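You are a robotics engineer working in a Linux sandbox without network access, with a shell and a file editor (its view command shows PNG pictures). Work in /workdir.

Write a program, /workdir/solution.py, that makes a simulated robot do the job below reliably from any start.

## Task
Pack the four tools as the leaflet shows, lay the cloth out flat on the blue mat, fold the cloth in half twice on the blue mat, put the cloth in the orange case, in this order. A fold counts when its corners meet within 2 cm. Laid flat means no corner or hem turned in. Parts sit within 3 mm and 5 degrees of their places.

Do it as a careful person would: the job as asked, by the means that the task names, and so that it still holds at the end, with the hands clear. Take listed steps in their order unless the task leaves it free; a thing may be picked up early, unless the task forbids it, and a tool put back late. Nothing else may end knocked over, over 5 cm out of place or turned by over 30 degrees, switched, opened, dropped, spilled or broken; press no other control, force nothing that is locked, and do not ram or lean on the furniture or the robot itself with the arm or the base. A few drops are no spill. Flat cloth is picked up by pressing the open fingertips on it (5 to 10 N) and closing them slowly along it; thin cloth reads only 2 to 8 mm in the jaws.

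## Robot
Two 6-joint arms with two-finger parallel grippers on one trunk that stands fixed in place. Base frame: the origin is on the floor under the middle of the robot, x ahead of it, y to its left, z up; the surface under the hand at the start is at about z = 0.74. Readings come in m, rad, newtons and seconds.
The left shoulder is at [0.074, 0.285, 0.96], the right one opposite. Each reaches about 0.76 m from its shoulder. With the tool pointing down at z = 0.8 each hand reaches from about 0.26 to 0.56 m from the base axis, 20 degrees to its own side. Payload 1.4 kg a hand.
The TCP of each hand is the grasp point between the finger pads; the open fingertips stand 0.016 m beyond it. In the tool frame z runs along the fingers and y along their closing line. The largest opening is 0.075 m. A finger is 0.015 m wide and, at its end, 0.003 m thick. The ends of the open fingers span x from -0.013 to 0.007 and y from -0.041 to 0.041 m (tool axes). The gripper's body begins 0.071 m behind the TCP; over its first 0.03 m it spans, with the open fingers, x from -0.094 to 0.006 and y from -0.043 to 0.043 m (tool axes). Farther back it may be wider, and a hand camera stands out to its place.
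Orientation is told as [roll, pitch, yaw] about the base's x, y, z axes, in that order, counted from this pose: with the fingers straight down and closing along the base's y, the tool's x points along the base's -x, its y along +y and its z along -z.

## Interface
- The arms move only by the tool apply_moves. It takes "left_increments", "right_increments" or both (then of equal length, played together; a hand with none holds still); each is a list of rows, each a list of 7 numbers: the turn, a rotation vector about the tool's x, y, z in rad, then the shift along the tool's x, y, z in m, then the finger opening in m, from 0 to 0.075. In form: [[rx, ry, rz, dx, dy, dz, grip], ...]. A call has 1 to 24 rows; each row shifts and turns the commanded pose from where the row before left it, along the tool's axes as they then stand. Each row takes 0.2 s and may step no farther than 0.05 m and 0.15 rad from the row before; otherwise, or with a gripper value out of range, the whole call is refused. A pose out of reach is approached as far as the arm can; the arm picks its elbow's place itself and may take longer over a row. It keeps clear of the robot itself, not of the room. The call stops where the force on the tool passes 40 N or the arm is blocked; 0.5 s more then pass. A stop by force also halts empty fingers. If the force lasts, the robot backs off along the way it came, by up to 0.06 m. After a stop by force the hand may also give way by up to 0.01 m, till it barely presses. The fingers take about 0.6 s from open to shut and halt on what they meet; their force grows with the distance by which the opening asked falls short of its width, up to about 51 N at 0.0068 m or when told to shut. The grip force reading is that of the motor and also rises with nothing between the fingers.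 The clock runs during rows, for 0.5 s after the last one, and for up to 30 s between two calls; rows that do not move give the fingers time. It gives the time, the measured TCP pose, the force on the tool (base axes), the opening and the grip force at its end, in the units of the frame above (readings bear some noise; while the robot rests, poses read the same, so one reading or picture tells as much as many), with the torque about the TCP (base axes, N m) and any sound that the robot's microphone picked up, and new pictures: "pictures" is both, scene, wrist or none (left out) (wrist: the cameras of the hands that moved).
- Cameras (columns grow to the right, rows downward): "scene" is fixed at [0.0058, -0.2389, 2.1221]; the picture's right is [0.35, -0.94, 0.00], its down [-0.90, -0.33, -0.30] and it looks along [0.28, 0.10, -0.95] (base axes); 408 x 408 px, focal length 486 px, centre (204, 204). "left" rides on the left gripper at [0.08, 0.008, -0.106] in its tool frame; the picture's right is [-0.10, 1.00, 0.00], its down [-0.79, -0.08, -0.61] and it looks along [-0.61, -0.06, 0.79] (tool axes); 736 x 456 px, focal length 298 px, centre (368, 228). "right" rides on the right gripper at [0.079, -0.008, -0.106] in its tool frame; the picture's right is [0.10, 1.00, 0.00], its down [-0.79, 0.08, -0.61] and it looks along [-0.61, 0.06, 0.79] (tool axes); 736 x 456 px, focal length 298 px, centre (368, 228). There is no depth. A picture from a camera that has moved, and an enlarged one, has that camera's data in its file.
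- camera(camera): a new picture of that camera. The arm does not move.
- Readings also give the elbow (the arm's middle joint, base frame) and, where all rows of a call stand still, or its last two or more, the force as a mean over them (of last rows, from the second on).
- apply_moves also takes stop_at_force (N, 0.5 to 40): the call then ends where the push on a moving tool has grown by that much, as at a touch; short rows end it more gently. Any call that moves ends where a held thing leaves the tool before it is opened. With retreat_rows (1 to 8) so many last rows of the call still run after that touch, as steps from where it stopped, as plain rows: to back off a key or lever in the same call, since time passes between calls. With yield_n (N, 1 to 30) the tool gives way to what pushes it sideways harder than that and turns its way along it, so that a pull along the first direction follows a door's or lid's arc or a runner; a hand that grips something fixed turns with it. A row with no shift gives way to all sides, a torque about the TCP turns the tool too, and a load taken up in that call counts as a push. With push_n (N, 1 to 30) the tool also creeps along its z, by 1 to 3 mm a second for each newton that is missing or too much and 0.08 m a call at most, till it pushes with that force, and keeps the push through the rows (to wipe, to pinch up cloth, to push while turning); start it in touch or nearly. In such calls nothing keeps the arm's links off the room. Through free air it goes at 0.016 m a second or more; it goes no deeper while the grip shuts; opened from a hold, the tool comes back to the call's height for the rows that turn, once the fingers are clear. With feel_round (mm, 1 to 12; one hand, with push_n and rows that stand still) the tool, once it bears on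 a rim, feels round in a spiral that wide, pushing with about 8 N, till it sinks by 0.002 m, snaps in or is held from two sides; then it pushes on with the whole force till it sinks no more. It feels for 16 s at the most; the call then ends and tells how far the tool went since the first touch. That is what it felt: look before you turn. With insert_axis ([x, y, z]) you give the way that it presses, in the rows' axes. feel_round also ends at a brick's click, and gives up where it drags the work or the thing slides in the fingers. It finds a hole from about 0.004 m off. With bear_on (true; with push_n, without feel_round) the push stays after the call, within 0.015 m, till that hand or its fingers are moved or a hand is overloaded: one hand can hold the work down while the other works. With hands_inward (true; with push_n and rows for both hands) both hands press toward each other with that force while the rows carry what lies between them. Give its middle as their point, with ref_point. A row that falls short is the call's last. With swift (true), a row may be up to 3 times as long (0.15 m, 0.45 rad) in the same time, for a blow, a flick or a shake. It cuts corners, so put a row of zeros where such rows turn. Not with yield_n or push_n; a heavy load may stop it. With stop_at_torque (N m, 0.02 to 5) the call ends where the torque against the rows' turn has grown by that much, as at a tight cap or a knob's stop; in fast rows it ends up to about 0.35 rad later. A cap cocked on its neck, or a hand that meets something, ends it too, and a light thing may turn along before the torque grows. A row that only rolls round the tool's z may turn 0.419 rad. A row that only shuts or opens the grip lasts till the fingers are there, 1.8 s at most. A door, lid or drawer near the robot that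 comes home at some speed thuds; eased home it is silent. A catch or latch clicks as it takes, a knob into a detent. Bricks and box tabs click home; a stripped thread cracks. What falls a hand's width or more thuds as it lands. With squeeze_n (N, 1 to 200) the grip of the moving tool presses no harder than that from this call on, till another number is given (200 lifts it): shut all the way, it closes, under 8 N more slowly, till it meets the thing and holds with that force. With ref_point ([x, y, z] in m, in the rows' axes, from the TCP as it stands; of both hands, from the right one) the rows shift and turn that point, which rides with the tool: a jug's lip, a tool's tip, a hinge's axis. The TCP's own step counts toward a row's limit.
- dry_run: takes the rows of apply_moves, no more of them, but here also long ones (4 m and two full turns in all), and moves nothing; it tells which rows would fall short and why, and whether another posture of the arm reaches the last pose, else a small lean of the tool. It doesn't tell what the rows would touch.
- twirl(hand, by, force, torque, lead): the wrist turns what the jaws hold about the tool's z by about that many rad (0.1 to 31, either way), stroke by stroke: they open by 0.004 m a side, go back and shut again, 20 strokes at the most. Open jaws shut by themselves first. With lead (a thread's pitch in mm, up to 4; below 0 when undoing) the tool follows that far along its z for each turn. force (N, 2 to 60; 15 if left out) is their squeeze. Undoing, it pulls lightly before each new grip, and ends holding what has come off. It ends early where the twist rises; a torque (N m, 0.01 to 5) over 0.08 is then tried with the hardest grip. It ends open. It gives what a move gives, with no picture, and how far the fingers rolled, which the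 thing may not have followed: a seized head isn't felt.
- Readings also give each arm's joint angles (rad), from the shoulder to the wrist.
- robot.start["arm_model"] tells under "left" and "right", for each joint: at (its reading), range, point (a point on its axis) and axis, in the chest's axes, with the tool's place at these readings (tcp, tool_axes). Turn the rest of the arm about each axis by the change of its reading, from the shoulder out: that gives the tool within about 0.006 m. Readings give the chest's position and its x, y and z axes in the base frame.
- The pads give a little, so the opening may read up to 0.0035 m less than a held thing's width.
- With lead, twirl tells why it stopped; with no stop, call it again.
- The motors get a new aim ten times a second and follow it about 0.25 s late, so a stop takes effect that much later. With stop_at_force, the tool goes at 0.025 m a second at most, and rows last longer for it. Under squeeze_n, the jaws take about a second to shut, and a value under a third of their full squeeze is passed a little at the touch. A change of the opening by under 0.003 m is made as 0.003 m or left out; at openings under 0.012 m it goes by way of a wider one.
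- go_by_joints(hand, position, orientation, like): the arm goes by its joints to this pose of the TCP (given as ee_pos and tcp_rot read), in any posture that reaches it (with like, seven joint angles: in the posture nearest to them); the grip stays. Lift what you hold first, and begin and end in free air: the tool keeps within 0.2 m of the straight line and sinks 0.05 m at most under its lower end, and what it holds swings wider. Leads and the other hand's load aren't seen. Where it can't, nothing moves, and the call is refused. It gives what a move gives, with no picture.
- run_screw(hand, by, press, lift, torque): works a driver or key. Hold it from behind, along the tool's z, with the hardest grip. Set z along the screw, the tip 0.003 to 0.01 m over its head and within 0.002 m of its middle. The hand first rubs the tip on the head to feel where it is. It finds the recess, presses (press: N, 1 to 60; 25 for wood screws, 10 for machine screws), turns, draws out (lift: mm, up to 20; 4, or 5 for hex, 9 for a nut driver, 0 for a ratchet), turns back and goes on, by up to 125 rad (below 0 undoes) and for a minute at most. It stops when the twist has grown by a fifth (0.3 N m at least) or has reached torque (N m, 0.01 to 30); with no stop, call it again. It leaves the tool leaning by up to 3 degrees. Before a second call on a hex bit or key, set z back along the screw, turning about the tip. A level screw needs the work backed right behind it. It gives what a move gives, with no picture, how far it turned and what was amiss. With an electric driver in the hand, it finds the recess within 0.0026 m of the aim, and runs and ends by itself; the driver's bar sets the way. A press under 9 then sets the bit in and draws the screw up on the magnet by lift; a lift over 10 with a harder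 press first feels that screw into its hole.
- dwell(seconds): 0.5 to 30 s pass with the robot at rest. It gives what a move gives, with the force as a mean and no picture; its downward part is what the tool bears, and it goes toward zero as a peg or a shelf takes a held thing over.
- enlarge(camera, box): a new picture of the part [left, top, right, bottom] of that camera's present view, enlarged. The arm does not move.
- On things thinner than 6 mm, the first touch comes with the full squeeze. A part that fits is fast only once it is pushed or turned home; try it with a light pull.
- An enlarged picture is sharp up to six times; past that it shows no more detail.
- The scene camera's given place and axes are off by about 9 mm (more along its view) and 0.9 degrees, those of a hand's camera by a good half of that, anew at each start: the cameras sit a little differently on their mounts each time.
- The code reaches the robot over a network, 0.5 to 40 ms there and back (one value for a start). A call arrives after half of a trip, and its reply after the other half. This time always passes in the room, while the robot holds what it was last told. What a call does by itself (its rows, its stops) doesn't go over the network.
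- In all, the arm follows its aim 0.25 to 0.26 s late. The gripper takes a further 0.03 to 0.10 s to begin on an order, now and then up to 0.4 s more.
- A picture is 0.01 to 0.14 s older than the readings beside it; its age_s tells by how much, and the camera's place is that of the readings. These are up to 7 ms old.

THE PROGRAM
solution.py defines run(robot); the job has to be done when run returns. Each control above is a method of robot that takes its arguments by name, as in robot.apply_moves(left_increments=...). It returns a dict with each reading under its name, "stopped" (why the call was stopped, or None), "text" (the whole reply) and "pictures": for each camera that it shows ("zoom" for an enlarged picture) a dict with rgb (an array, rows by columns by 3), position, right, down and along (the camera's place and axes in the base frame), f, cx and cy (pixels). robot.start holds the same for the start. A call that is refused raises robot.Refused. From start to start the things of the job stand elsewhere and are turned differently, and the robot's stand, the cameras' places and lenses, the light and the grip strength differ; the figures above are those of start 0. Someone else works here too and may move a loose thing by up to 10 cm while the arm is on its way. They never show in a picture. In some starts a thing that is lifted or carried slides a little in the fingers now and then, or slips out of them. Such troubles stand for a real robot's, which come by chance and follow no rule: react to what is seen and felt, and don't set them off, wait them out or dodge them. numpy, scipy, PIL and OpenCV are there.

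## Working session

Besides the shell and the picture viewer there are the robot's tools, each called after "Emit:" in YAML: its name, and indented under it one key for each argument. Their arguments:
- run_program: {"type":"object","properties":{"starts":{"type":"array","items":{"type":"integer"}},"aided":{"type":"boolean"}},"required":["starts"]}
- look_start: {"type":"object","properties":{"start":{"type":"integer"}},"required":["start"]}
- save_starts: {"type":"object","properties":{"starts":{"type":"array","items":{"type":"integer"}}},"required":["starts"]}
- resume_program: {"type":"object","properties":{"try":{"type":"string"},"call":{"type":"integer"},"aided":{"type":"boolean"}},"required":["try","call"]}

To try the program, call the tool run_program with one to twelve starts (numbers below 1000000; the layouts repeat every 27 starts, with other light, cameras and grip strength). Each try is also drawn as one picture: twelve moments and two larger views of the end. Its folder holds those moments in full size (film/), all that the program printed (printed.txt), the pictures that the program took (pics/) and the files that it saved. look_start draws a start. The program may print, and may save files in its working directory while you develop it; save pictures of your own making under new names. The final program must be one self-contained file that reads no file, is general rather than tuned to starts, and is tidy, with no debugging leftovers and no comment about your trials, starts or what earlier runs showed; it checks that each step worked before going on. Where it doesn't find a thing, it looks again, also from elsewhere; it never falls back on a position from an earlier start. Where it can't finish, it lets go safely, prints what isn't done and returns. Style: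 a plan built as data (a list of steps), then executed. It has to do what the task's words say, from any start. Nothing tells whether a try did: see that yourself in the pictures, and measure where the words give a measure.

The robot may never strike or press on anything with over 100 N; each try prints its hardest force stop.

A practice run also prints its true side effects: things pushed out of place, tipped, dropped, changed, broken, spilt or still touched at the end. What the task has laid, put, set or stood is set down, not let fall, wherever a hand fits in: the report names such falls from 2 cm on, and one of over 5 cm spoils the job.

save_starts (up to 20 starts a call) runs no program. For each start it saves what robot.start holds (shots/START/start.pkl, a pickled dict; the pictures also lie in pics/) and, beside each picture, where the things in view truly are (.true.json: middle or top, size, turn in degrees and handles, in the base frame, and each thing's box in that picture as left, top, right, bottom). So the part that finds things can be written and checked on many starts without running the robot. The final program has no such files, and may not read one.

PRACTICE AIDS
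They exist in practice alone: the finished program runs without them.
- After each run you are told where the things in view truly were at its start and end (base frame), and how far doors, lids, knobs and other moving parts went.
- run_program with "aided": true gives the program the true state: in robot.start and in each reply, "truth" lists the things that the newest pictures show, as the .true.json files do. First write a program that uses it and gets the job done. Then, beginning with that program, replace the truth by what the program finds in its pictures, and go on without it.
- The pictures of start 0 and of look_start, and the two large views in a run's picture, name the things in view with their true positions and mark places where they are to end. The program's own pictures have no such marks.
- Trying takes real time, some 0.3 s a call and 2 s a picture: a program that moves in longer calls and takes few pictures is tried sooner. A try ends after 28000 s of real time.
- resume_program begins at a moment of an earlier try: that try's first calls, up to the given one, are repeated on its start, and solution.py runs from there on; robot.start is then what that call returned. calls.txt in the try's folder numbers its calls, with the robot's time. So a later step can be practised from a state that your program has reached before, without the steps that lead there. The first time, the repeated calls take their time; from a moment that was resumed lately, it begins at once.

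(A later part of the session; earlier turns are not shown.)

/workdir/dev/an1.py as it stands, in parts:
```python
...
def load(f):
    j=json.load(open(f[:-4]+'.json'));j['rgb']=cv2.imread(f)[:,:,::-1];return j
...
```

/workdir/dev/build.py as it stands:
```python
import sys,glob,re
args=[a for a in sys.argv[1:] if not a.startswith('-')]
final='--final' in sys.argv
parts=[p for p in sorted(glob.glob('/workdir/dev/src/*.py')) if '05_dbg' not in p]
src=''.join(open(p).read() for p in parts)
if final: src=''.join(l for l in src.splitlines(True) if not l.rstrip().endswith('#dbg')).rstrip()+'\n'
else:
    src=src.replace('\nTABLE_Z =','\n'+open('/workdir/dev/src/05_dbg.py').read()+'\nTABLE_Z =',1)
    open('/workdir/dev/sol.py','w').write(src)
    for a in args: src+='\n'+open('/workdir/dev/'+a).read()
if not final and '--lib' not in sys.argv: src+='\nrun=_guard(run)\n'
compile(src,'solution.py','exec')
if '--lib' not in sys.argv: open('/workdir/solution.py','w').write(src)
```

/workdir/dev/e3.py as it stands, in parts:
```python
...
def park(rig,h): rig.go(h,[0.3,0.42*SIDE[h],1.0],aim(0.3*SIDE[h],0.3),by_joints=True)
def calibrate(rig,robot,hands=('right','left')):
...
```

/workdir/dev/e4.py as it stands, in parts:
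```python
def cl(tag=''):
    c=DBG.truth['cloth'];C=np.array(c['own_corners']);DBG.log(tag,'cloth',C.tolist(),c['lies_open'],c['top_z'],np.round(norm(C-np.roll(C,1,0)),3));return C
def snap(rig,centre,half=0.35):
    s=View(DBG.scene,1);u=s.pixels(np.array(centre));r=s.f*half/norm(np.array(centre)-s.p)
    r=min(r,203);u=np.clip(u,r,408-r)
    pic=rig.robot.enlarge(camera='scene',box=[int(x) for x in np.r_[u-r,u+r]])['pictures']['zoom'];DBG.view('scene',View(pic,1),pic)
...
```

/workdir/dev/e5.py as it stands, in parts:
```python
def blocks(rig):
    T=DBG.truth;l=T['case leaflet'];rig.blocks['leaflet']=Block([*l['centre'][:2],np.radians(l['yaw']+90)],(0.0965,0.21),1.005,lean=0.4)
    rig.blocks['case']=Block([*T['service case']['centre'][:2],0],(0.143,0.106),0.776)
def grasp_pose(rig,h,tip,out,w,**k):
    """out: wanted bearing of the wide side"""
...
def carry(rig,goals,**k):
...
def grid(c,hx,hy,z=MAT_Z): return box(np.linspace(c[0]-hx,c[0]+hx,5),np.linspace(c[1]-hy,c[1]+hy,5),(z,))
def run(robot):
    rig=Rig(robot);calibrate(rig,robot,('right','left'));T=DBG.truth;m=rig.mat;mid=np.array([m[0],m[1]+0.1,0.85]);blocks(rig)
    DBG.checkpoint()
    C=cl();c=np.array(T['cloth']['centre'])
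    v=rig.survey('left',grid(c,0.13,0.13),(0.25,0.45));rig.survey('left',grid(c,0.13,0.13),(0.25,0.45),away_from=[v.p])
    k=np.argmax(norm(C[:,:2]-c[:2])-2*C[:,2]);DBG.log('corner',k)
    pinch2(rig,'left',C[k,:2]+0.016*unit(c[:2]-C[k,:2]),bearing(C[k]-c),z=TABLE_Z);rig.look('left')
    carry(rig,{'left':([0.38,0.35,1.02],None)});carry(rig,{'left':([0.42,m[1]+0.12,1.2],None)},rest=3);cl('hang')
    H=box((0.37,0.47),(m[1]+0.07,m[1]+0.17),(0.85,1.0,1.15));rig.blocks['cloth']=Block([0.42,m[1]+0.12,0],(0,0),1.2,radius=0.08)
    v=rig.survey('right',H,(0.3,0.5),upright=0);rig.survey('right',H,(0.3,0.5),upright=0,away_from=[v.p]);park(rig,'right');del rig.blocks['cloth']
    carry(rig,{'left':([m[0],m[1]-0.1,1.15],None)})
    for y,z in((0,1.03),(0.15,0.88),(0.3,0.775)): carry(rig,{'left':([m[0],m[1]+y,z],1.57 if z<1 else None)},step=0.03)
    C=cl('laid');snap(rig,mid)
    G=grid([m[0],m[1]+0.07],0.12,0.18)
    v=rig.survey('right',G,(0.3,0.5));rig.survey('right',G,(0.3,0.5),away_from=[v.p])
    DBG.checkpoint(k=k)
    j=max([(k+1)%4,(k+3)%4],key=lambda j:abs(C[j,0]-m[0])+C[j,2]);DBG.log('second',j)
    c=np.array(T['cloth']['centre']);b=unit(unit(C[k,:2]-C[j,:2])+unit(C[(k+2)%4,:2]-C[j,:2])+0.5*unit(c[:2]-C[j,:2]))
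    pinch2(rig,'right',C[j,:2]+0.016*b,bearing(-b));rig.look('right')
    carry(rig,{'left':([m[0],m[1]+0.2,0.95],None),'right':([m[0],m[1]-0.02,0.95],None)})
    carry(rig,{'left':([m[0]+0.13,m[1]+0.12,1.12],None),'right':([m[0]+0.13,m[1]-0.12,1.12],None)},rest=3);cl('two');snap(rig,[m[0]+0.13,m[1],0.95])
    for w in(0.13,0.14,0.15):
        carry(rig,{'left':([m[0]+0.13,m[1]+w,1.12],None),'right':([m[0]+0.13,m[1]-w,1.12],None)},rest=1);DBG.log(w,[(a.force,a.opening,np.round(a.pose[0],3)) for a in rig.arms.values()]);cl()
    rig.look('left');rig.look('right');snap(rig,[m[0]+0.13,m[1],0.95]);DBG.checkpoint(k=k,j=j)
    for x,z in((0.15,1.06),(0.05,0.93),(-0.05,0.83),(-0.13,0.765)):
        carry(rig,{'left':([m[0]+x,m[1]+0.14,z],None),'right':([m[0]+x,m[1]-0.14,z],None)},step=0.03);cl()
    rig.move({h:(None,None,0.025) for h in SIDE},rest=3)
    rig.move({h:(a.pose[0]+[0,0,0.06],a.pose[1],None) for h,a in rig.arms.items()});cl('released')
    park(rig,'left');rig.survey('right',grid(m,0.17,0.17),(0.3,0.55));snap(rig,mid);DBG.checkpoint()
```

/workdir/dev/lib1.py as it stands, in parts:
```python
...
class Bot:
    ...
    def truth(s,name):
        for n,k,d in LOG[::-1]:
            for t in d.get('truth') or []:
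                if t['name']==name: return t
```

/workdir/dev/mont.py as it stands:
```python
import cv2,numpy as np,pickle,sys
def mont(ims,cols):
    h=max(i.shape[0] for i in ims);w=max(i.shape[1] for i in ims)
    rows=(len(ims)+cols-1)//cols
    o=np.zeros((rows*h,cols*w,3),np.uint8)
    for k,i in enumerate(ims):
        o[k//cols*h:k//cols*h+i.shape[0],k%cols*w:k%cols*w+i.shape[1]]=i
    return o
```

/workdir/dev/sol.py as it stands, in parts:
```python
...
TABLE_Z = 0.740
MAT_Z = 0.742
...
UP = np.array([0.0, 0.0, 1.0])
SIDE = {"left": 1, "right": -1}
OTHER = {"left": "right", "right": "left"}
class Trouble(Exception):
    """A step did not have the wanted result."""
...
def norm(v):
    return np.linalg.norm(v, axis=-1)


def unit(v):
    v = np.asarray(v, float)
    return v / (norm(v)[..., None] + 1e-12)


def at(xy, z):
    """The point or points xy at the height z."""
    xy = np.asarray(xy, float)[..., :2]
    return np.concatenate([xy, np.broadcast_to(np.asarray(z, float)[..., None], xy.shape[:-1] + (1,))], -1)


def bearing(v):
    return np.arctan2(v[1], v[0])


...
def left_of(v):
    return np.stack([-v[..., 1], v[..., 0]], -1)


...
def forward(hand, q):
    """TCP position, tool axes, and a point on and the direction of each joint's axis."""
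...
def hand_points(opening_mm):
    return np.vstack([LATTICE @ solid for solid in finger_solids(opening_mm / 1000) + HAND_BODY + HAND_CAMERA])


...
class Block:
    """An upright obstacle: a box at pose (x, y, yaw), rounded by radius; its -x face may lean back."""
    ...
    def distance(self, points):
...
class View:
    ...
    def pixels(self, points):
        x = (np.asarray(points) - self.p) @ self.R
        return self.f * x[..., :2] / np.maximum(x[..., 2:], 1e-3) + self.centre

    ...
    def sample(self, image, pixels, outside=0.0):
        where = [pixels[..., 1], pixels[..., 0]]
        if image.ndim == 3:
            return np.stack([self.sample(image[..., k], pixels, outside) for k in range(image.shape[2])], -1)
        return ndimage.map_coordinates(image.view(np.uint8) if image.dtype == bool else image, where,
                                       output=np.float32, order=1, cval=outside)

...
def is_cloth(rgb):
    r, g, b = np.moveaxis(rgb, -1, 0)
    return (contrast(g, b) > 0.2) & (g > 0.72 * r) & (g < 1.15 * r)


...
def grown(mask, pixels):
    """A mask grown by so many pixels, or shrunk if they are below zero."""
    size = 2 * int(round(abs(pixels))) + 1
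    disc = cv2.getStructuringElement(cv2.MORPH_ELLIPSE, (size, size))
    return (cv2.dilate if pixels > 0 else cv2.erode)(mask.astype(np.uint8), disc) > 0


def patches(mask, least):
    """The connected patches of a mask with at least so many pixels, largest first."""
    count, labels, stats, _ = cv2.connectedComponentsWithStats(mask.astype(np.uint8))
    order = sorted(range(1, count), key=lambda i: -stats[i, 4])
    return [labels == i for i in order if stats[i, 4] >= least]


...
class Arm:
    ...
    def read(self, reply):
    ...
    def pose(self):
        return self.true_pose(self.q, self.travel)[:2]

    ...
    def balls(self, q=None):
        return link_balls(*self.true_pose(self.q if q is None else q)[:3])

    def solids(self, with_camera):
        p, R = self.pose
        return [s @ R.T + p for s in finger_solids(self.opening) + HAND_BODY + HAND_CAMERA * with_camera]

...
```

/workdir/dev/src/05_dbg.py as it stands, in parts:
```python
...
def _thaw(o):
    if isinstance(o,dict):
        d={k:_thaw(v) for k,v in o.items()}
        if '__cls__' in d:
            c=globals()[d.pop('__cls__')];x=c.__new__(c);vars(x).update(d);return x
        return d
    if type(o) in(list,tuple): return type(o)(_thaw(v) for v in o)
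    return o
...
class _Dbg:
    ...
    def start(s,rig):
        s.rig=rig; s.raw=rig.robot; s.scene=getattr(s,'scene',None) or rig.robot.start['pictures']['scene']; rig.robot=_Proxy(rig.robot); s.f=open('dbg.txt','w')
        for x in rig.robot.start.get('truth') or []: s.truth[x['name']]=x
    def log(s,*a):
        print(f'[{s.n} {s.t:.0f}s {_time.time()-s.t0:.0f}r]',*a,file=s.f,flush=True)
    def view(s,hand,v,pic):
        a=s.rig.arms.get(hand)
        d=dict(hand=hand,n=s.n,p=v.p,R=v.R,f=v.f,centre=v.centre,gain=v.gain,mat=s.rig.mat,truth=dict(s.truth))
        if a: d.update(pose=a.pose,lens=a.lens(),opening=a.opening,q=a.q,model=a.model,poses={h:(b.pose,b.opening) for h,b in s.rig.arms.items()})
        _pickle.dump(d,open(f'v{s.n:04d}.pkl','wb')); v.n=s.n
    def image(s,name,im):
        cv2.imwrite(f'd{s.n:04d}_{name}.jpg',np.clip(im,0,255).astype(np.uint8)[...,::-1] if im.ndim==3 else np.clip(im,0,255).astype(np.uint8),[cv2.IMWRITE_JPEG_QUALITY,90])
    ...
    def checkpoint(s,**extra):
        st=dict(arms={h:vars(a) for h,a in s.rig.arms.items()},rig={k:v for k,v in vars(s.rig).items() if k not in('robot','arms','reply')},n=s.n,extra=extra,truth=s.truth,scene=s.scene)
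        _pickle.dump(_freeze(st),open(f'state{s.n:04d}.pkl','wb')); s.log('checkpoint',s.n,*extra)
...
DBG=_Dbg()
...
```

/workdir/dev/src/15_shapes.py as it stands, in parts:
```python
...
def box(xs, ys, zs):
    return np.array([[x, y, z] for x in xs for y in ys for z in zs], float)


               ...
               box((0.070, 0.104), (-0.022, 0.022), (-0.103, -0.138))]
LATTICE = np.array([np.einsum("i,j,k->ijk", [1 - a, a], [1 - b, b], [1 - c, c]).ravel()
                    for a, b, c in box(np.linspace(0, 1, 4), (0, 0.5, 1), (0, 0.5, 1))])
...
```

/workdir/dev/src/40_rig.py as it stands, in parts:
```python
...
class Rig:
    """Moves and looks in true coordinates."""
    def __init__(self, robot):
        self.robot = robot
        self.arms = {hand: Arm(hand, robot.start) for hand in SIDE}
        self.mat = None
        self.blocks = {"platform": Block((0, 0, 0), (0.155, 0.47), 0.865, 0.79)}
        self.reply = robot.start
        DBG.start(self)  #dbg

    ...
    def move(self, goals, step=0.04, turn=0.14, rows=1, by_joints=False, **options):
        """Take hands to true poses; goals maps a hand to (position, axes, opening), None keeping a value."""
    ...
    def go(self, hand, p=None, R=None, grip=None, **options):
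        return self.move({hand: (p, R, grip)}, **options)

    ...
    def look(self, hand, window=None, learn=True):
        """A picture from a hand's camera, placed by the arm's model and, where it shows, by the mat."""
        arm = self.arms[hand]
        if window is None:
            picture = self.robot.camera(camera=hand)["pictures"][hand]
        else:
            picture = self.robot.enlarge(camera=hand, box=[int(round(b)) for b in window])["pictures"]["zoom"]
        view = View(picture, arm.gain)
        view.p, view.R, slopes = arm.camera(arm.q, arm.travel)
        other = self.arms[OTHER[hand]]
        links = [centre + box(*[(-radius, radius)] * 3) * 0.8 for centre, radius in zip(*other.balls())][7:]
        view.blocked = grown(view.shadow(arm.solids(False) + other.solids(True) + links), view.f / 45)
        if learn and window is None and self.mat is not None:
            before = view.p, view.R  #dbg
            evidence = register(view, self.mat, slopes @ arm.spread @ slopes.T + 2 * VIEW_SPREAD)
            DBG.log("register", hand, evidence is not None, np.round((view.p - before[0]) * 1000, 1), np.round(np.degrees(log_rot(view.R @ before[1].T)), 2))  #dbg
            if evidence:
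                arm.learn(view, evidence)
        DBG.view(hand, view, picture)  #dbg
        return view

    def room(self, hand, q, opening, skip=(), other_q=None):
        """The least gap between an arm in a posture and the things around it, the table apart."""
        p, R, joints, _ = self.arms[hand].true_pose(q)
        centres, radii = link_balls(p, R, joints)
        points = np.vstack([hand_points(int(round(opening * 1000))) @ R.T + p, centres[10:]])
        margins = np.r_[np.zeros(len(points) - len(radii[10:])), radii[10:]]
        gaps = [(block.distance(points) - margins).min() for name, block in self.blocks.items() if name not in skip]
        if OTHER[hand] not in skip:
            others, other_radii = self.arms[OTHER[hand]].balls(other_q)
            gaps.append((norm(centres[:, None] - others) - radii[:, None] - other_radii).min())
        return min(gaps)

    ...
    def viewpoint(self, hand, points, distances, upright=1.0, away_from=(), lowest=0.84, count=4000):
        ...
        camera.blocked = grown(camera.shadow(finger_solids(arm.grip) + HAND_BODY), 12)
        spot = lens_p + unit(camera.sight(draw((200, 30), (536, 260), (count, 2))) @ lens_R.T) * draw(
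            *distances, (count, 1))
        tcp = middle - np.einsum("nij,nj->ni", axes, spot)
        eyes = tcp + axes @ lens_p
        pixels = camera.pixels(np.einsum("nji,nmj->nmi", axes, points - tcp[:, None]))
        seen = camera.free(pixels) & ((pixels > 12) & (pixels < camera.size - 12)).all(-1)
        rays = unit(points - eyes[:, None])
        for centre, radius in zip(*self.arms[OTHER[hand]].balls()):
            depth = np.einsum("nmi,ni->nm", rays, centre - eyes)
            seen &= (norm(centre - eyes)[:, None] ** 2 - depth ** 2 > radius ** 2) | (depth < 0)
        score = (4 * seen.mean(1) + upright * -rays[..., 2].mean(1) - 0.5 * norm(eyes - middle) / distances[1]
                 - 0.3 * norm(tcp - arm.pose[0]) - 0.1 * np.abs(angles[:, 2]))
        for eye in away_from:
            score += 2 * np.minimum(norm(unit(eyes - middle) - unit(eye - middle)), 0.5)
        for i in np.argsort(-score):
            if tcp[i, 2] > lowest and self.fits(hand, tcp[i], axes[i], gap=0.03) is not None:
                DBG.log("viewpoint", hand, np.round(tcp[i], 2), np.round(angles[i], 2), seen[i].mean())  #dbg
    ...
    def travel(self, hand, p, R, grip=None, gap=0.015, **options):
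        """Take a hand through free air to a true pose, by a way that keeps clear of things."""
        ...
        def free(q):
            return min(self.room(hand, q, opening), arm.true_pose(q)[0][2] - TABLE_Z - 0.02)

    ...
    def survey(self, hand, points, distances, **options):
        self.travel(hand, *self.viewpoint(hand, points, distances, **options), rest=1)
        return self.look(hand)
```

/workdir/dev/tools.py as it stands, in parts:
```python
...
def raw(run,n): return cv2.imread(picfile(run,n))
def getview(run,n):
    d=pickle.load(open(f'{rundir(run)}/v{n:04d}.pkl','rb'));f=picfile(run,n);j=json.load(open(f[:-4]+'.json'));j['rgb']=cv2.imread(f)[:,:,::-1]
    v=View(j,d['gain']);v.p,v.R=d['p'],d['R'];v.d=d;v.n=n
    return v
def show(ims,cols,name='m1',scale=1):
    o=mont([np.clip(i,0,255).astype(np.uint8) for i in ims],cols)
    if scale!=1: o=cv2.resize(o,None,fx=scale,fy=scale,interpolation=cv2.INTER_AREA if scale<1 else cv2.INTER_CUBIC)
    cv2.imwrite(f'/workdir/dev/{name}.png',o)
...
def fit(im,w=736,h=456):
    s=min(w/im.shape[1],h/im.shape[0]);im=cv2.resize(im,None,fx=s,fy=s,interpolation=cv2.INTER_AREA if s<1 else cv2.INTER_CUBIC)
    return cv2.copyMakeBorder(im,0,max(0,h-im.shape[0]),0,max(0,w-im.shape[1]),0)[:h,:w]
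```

View /workdir/dev/m1.png

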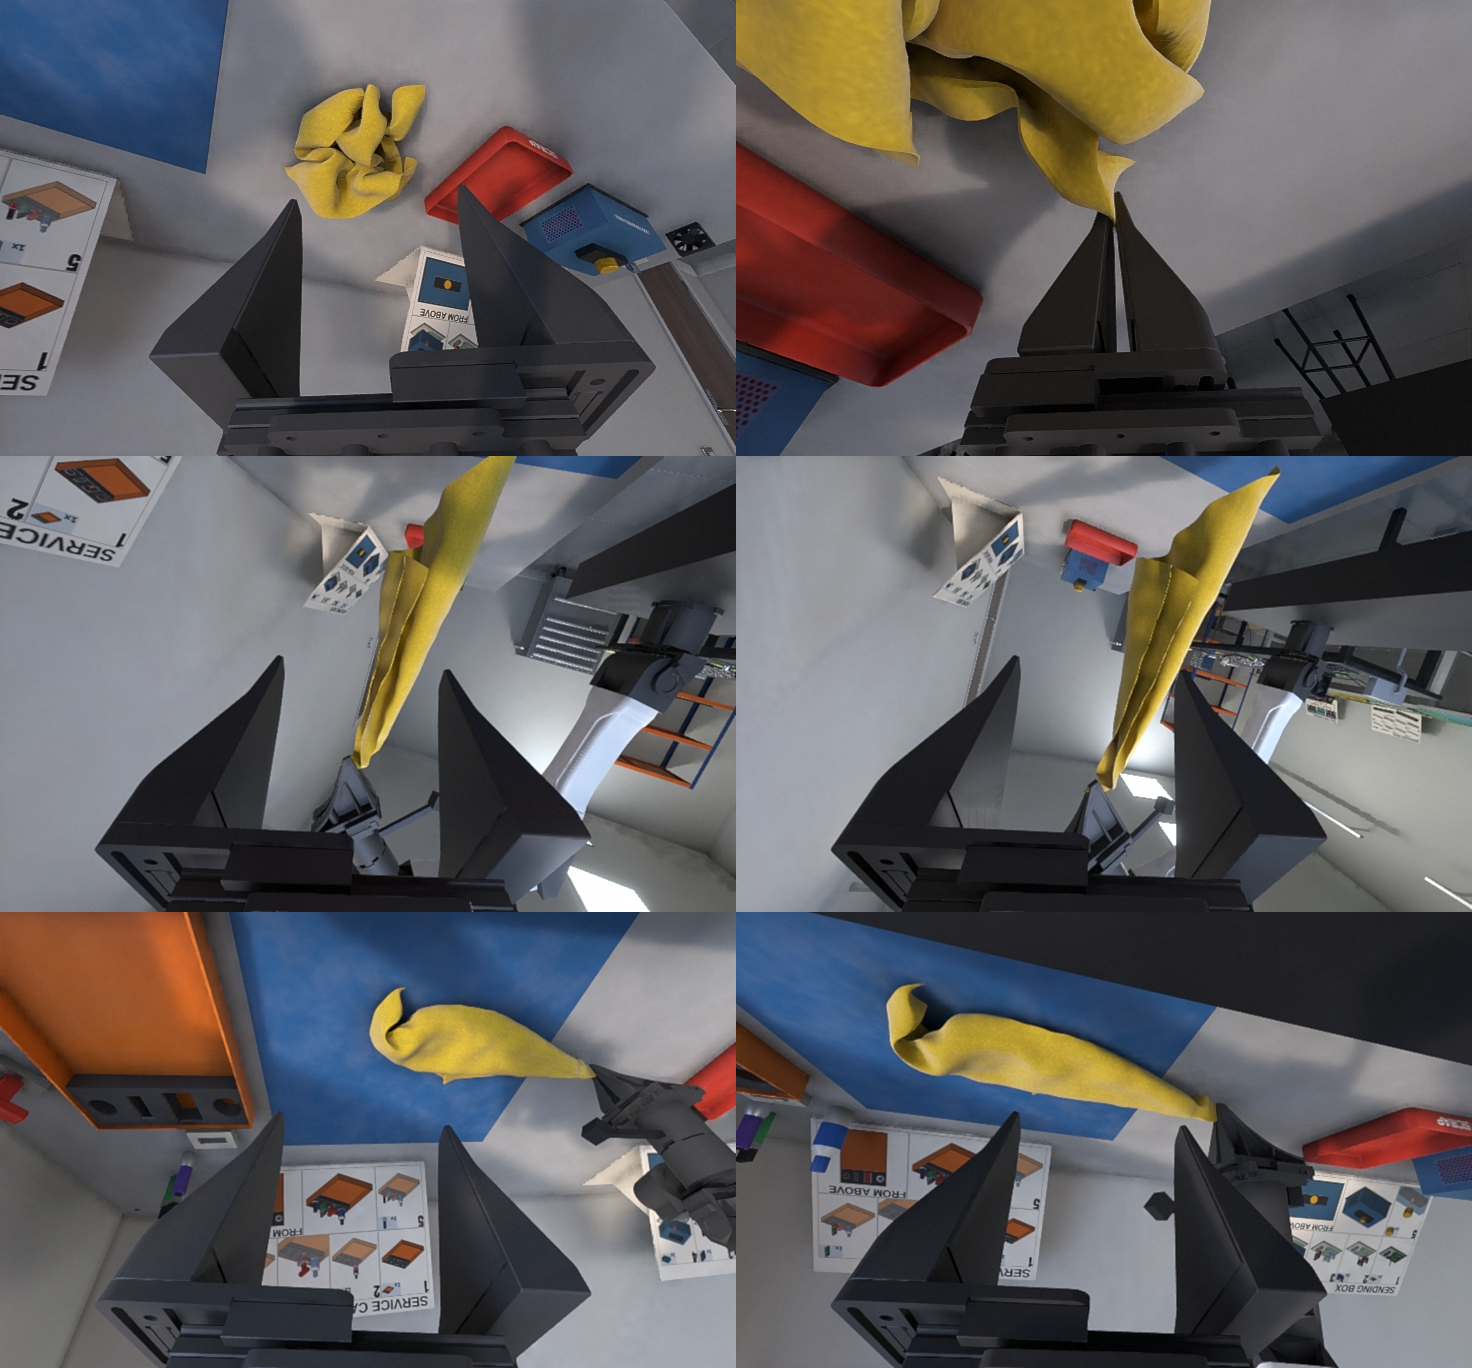

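View /workdir/dev/m2.png

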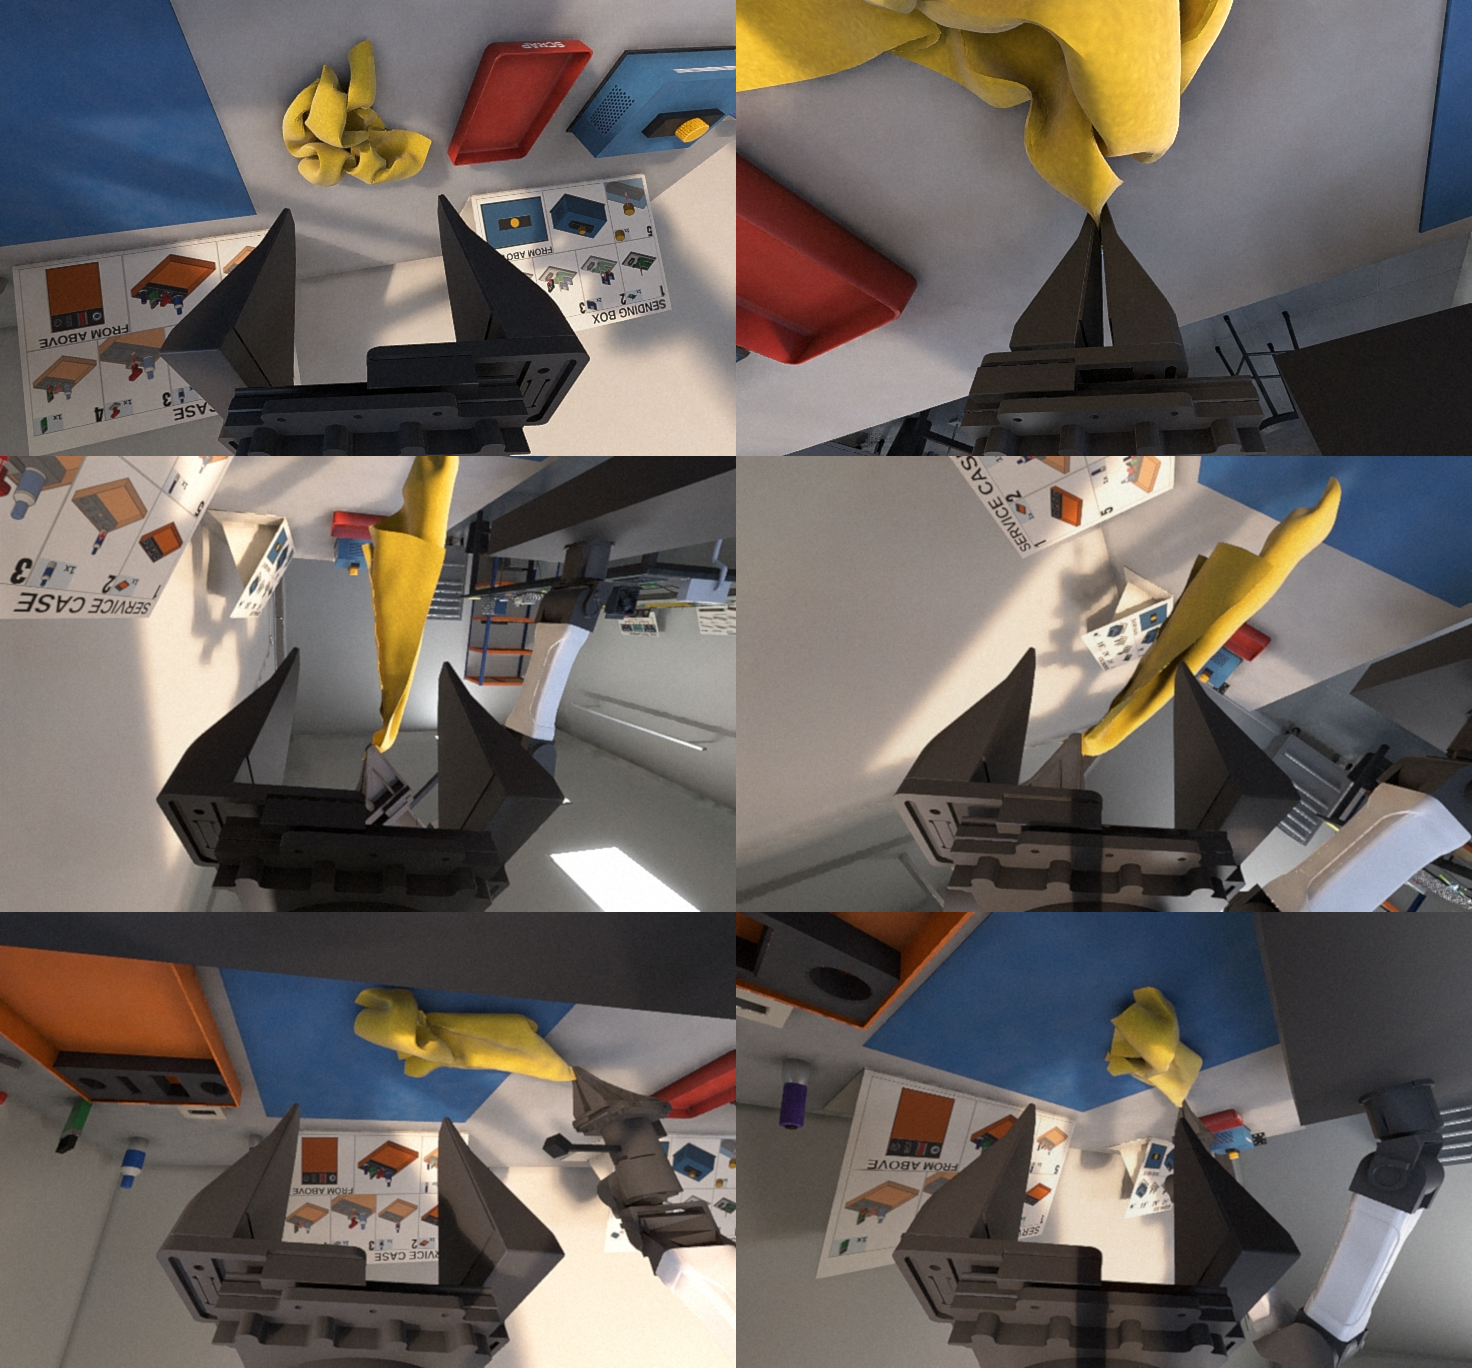

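```bash
cd /workdir/dev; python -c "
from tools import *
ims=[]
for r,ns in (('011_start9',(30,39)),('011_start23',(30,39)),('011_start3',(53,62))):
    ims+=[fit(raw(r,n)) for n in ns]
show(ims,2,'m1',0.8)
for r,n in (('011_start16',32),('011_start16',39),('011_start21',39),('011_start23',32),('011_start23',55),('011_start3',80)):
    d=getview(r,n).d;h=d['hand'];p,R,J,_=forward(h,d['q']);P=hand_points(75)@R.T+p
    seg=np.vstack([np.linspace(J[0]-[0,0,0.1],J[0],5),np.linspace(J[1],J[2],14)])
    D=norm(P[:,None]-seg);i,j=np.unravel_index(D.argmin(),D.shape)
    print(r,n,np.round(p,3),np.round(d['q'],2),'own',round(D.min(),3),np.round(hand_points(75)[i],3),j,'plat',round(Block((0,0,0),(0.155,0.47),0.865,0.79).distance(P).min(),3),np.round(P[i],3))
"
```

```text
011_start16 32 [0.189 0.357 0.968] [-0.61 -0.86  2.4   1.11  1.32 -0.36] own 0.025 [ 0.104 -0.022 -0.103] 7 plat 0.089 [0.052 0.312 1.004]
011_start16 39 [0.191 0.357 0.966] [-0.6  -0.86  2.42  1.09  1.32 -0.35] own 0.023 [ 0.104 -0.022 -0.103] 7 plat 0.086 [0.054 0.312 1.001]
011_start21 39 [0.192 0.384 0.939] [-0.83 -0.69  2.46  1.    1.22 -0.4 ] own 0.021 [ 0.104 -0.022 -0.103] 6 plat 0.056 [0.064 0.324 0.985]
011_start23 32 [0.211 0.368 0.961] [-0.5  -0.85  2.46  0.95  1.42 -0.3 ] own 0.025 [ 0.104 -0.022 -0.103] 6 plat 0.095 [0.073 0.322 0.987]
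011_start23 55 [0.123 0.055 0.988] [1.5  0.2  1.57 1.19 2.05 1.37] own 0.233 [-0.054 -0.031 -0.2  ] 18 plat 0.102 [0.08  0.003 1.187]
011_start3 80 [0.126 0.003 0.946] [1.47 0.18 1.76 1.19 2.02 1.28] own 0.211 [ 0.008 -0.066 -0.064] 9 plat 0.058 [ 0.101 -0.06   1.007]
```

View /workdir/dev/m1.png

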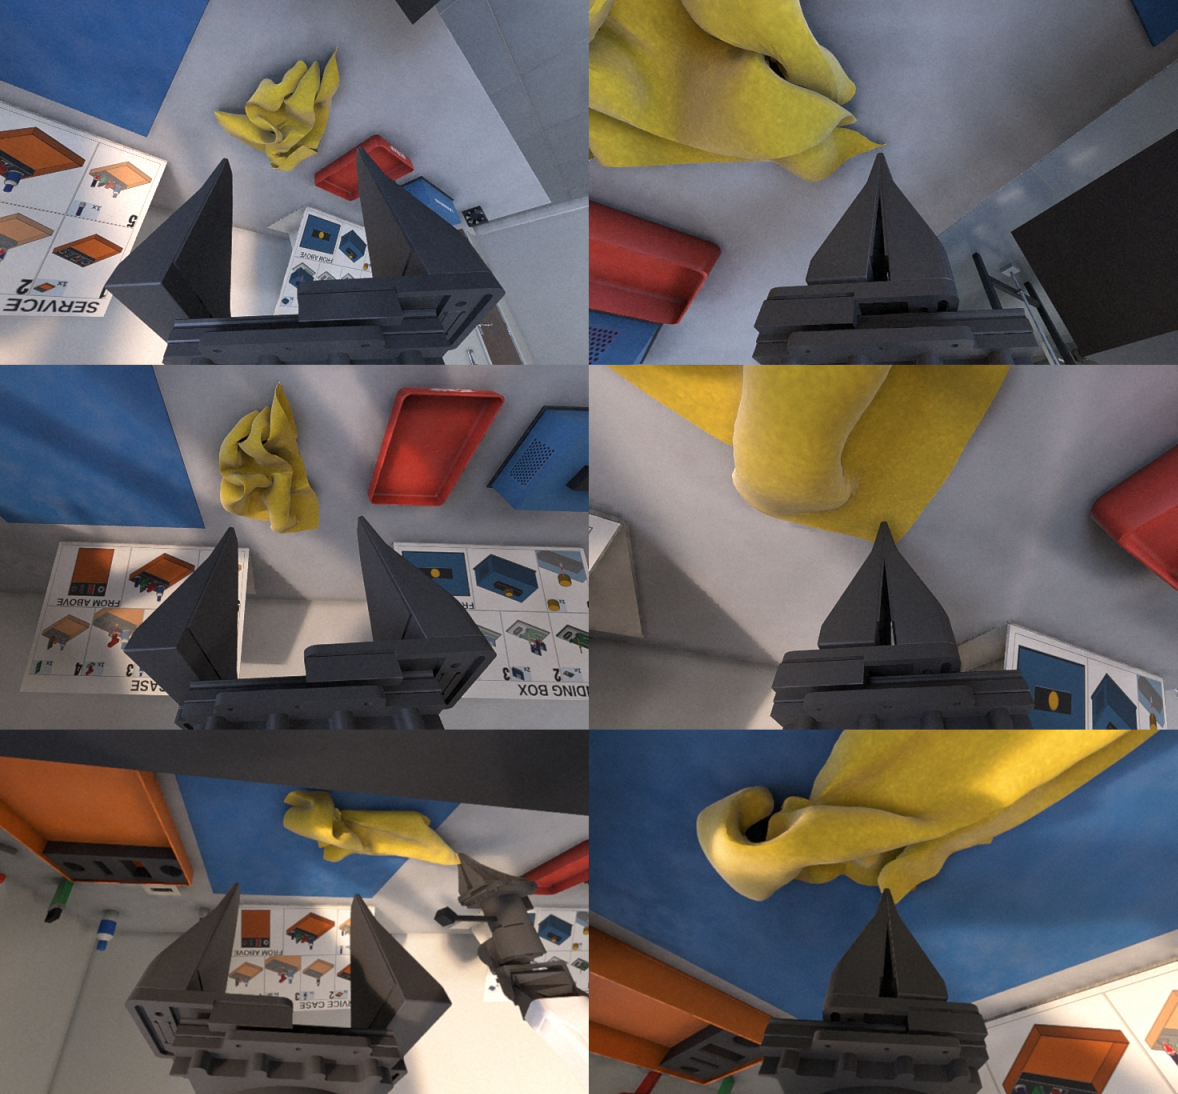

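```bash
cd /workdir/dev; python - <<'E'
p='/workdir/dev/src/40_rig.py';s=open(p).read()
s=s.replace('''0.865, 0.79)}''','''0.865, 0.79),
                       "trunk": Block((0, 0, 0), (0.11, 0.17), 1.05, 0.79)}''')
s=s.replace('''        if OTHER[hand] not in skip:''','''        own = np.vstack([np.linspace(joints[0] - 0.09 * UP, joints[0], 3), np.linspace(joints[1], joints[2], 6)])
        gaps.append((norm(centres[:7, None] - own) - radii[:7, None]).min() - 0.04)
        if OTHER[hand] not in skip:''')
s=s.replace('''other.solids(True) + links), view.f / 45)''','''other.solids(True) + links + [PLATFORM]), view.f / 45)''')
s=s.replace('''        for centre, radius in zip(*self.arms[OTHER[hand]].balls()):
            depth''','''        ledge = (PLATFORM[-1, 2] - eyes[:, None, 2]) / np.minimum(rays[..., 2], -1e-3)
        seen &= (eyes[:, None, 0] + ledge * rays[..., 0] > PLATFORM[-1, 0] + 0.01) | (points[:, 2] > PLATFORM[-1, 2])
        for centre, radius in zip(*self.arms[OTHER[hand]].balls()):
            depth''')
open(p,'w').write(s)
p='/workdir/dev/src/15_shapes.py';s=open(p).read()
s=s.replace("LATTICE =","PLATFORM = box((-0.155, 0.155), (-0.47, 0.47), (0.79, 0.865))\nLATTICE =")
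open(p,'w').write(s)
E
cat > e6.py <<'E'
import glob as _glob
def cached(rig,robot):
    for f in _glob.glob('/workdir/runs/011_start*/state0028.pkl'):
        st=_thaw(_pickle.load(open(f,'rb')))
        if np.allclose(st['scene']['position'],robot.start['pictures']['scene']['position']):
            for h,a in rig.arms.items():
                for k in('model','spread','sightings'): setattr(a,k,st['arms'][h][k])
            rig.mat=st['rig']['mat'];DBG.truth.update({**st['truth'],**DBG.truth});return True
class Sheet:
    RES=0.0015
    def __init__(s,views,centre,half=0.42,z=MAT_Z+0.003):
        s.origin=np.array(centre[:2])-half;n=int(2*half/s.RES)
        P=at(s.origin+s.RES*np.dstack(np.meshgrid(np.arange(n),np.arange(n))),z)
        yes=np.zeros((n,n),bool);no=yes.copy()
        for v in views:
            px=v.pixels(P);ok=v.free(px);c=v.sample(is_cloth(v.rgb),px)>0.5
            yes|=ok&c;no|=ok&~c
        s.mask=(patches(grown(grown(yes&~no,-1),1),100)+[yes])[0];s.no=no
        c=max(cv2.findContours(s.mask.astype(np.uint8),cv2.RETR_EXTERNAL,cv2.CHAIN_APPROX_NONE)[0],key=len)[:,0]*s.RES+s.origin
        c=ndimage.gaussian_filter1d(c,1.5,axis=0,mode='wrap');d=np.r_[0,np.cumsum(norm(np.diff(np.vstack([c,c[:1]]),axis=0)))]
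        u=np.arange(0,d[-1],0.002);s.rim=np.c_[np.interp(u,d[:-1],c[:,0]),np.interp(u,d[:-1],c[:,1])][::-1]
        im=np.dstack([s.mask*255,s.mask*255,no*120]).astype(np.uint8);DBG.image('sheet',im.transpose(1,0,2)[::-1,::-1])
    def inward(s,i,k=8):
        n=len(s.rim);return left_of(unit(s.rim[(i+k)%n]-s.rim[(i-k)%n]))
    def near(s,xy): return int(norm(s.rim-np.array(xy[:2])).argmin())
def sheet(rig,h,c,hx,hy):
    G=grid(c,hx,hy);v=rig.survey(h,G,(0.3,0.5),upright=2);w=rig.survey(h,G,(0.3,0.5),away_from=[v.p],upright=2)
    return Sheet([v,w],c)
def pinch3(rig,h,xy,inward,z=MAT_Z,**k):
    a=rig.arms[h]
    for inset,w,push in((0.022,0.036,8),(0.028,0.046,10),(0.035,0.06,10)):
        p,R=grasp_pose(rig,h,at(xy[:2]+inset*inward,z),bearing(-inward),w,**k)
        rig.travel(h,p+[0,0,0.05],R,w)
        rig.go(h,p+[0,0,0.006],R,step=0.02);f0=a.force
        rig.go(h,rows=7,push_n=push);DBG.log('pressed',(inset,w,push),np.round((a.pose[0]-p)*1000,1),a.force-f0,np.round(R[:,0],2));rig.look(h,learn=False)
        rig.go(h,grip=0,rows=8,push_n=push,rest=2);DBG.log('shut',np.round((a.pose[0]-p)*1000,1),a.force-f0,a.opening)
        rig.go(h,p+[0,0,0.035],R,0,step=0.02);DBG.log('lifted',a.opening,np.round(a.pose[0],3));cl();rig.look(h,learn=False)
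        if a.opening>0.0006: return R
    raise Trouble('no pinch')
def path(rig,stops,step=0.035,**k):
    """stops: list of {hand:(p,heading)}"""
    for g in stops: carry(rig,g,step=step,**k)
def stretch_lay(rig,span,depth,endx,yc,hd=0.0):
    x0=min(endx+depth+0.04,rig.mat[0]+0.19);top=MAT_Z+depth+0.05
    G=lambda x,z:{h:([x,yc+SIDE[h]*span/2,z],hd*SIDE[h]) for h in SIDE}
    carry(rig,G(x0-0.08,top+0.03),step=0.03);carry(rig,G(x0,top),rest=3);cl('stretched');DBG.log([(a.force,a.opening,np.round(a.pose[0],3)) for a in rig.arms.values()]);snap(rig,[x0,yc,0.9])
    for a in(0.0,0.5,0.9,1.25,1.57):
        carry(rig,G(x0+(endx-x0)*np.sin(a)*(0.8+0.2*a/1.57),MAT_Z+0.03+(depth-0.03)*np.cos(a)),step=0.035)
    cl('laid')
def let_go(rig,hands):
    rig.move({h:(None,None,0.02) for h in hands},rest=2)
    rig.move({h:(rig.arms[h].pose[0]+[0,0,0.07],rig.arms[h].pose[1],0.03) for h in hands});cl('released')
def run(robot):
    rig=Rig(robot)
    if not cached(rig,robot): calibrate(rig,robot)
    T=DBG.truth;m=rig.mat;blocks(rig);L=0.3;park(rig,'right')
    C=cl();c=np.array(T['cloth']['centre']);S=sheet(rig,'left',c,0.13,0.13)
    k=np.argmax(norm(C[:,:2]-c[:2])-2*C[:,2]-3*np.array([norm(S.rim-x[:2]).min() for x in C]));DBG.log('corner',k);i=S.near(C[k])
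    pinch3(rig,'left',C[k],S.inward(i),z=TABLE_Z)
    x=max(m[0]-0.04,0.36);yt=max(m[1]-0.1,-0.05)
    carry(rig,{'left':([0.38,0.35,1.02],None)});carry(rig,{'left':([x,yt,1.21],None)});carry(rig,{'left':([x,yt-0.06,1.19],None)},rest=2);cl('hang')
    for y,z in((0.05,1.13),(0.2,1.02),(0.32,0.88),(0.41,0.78)): carry(rig,{'left':([x,yt+y,z],1.57 if z<1 else None)})
    C=cl('dragged');S=sheet(rig,'right',[x,yt+0.1],0.1,0.17);DBG.checkpoint(k=k)
    i=S.near(C[(k+2)%4]);n=len(S.rim);best=None
    for s in(-1,1):
        j=(i+s*32)%n;sc=norm(S.rim[j]-S.rim[i])+norm(S.rim[(i+s*45)%n]-S.rim[i]);DBG.log('edge',s,S.rim[j],sc)
        if best is None or sc>best[0]: best=sc,j
    j=best[1];pinch3(rig,'right',S.rim[j]-0.01*S.inward(j),S.inward(j))
    carry(rig,{'left':([x,yt+0.36,0.92],None),'right':([x,yt+0.03,0.92],None)})
    yc=m[1]*0.7;stretch_lay(rig,0.335,0.25,0.27,yc);let_go(rig,['right'])
    S=sheet(rig,'right',[0.38,yc],0.15,0.2);C=cl();DBG.checkpoint(k=k)
    j=min([(k+1)%4,(k+3)%4],key=lambda j:norm(S.rim-C[j,:2]).min()-C[j,1]*0.3);DBG.log('second',j)
    pinch3(rig,'right',C[j],S.inward(S.near(C[j])),gap=0.003)
    carry(rig,{'left':([0.36,yc+0.15,0.92],None),'right':([0.45,yc-0.04,0.92],None)})
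    stretch_lay(rig,0.262,0.3,max(m[0]-0.13,0.26),m[1]);let_go(rig,list(SIDE));park(rig,'left')
    S=sheet(rig,'right',m,0.17,0.17);DBG.checkpoint()
E
sed -i 's/^def run(robot):/def run5(robot):/' e5.py; python build.py e3.py e4.py e5.py e6.py; python mock.py 2 3 9 16 21 23 2>&1 | tail -30; tail -5 /tmp/mock/dbg.txt
```

```text
2 sim 99 cpu 2
3 sim 103 cpu 2
EXC Trouble('no grasp') [65, 997, 956, 876]
9 sim 71 cpu 2
16 sim 94 cpu 2
21 sim 99 cpu 2
23 sim 97 cpu 2
[66 96s 2r] register right True [-1.   0.2 -0.7] [-0.07  0.5  -0.02]
[66 96s 2r] viewpoint right [ 0.19 -0.1   0.98] [1.51 0.14 0.04] 0.88
[66 96s 2r] travel right 14 0.032 0.015
[68 97s 2r] register right False [0. 0. 0.] [0. 0. 0.]
[68 97s 2r] checkpoint 68
```

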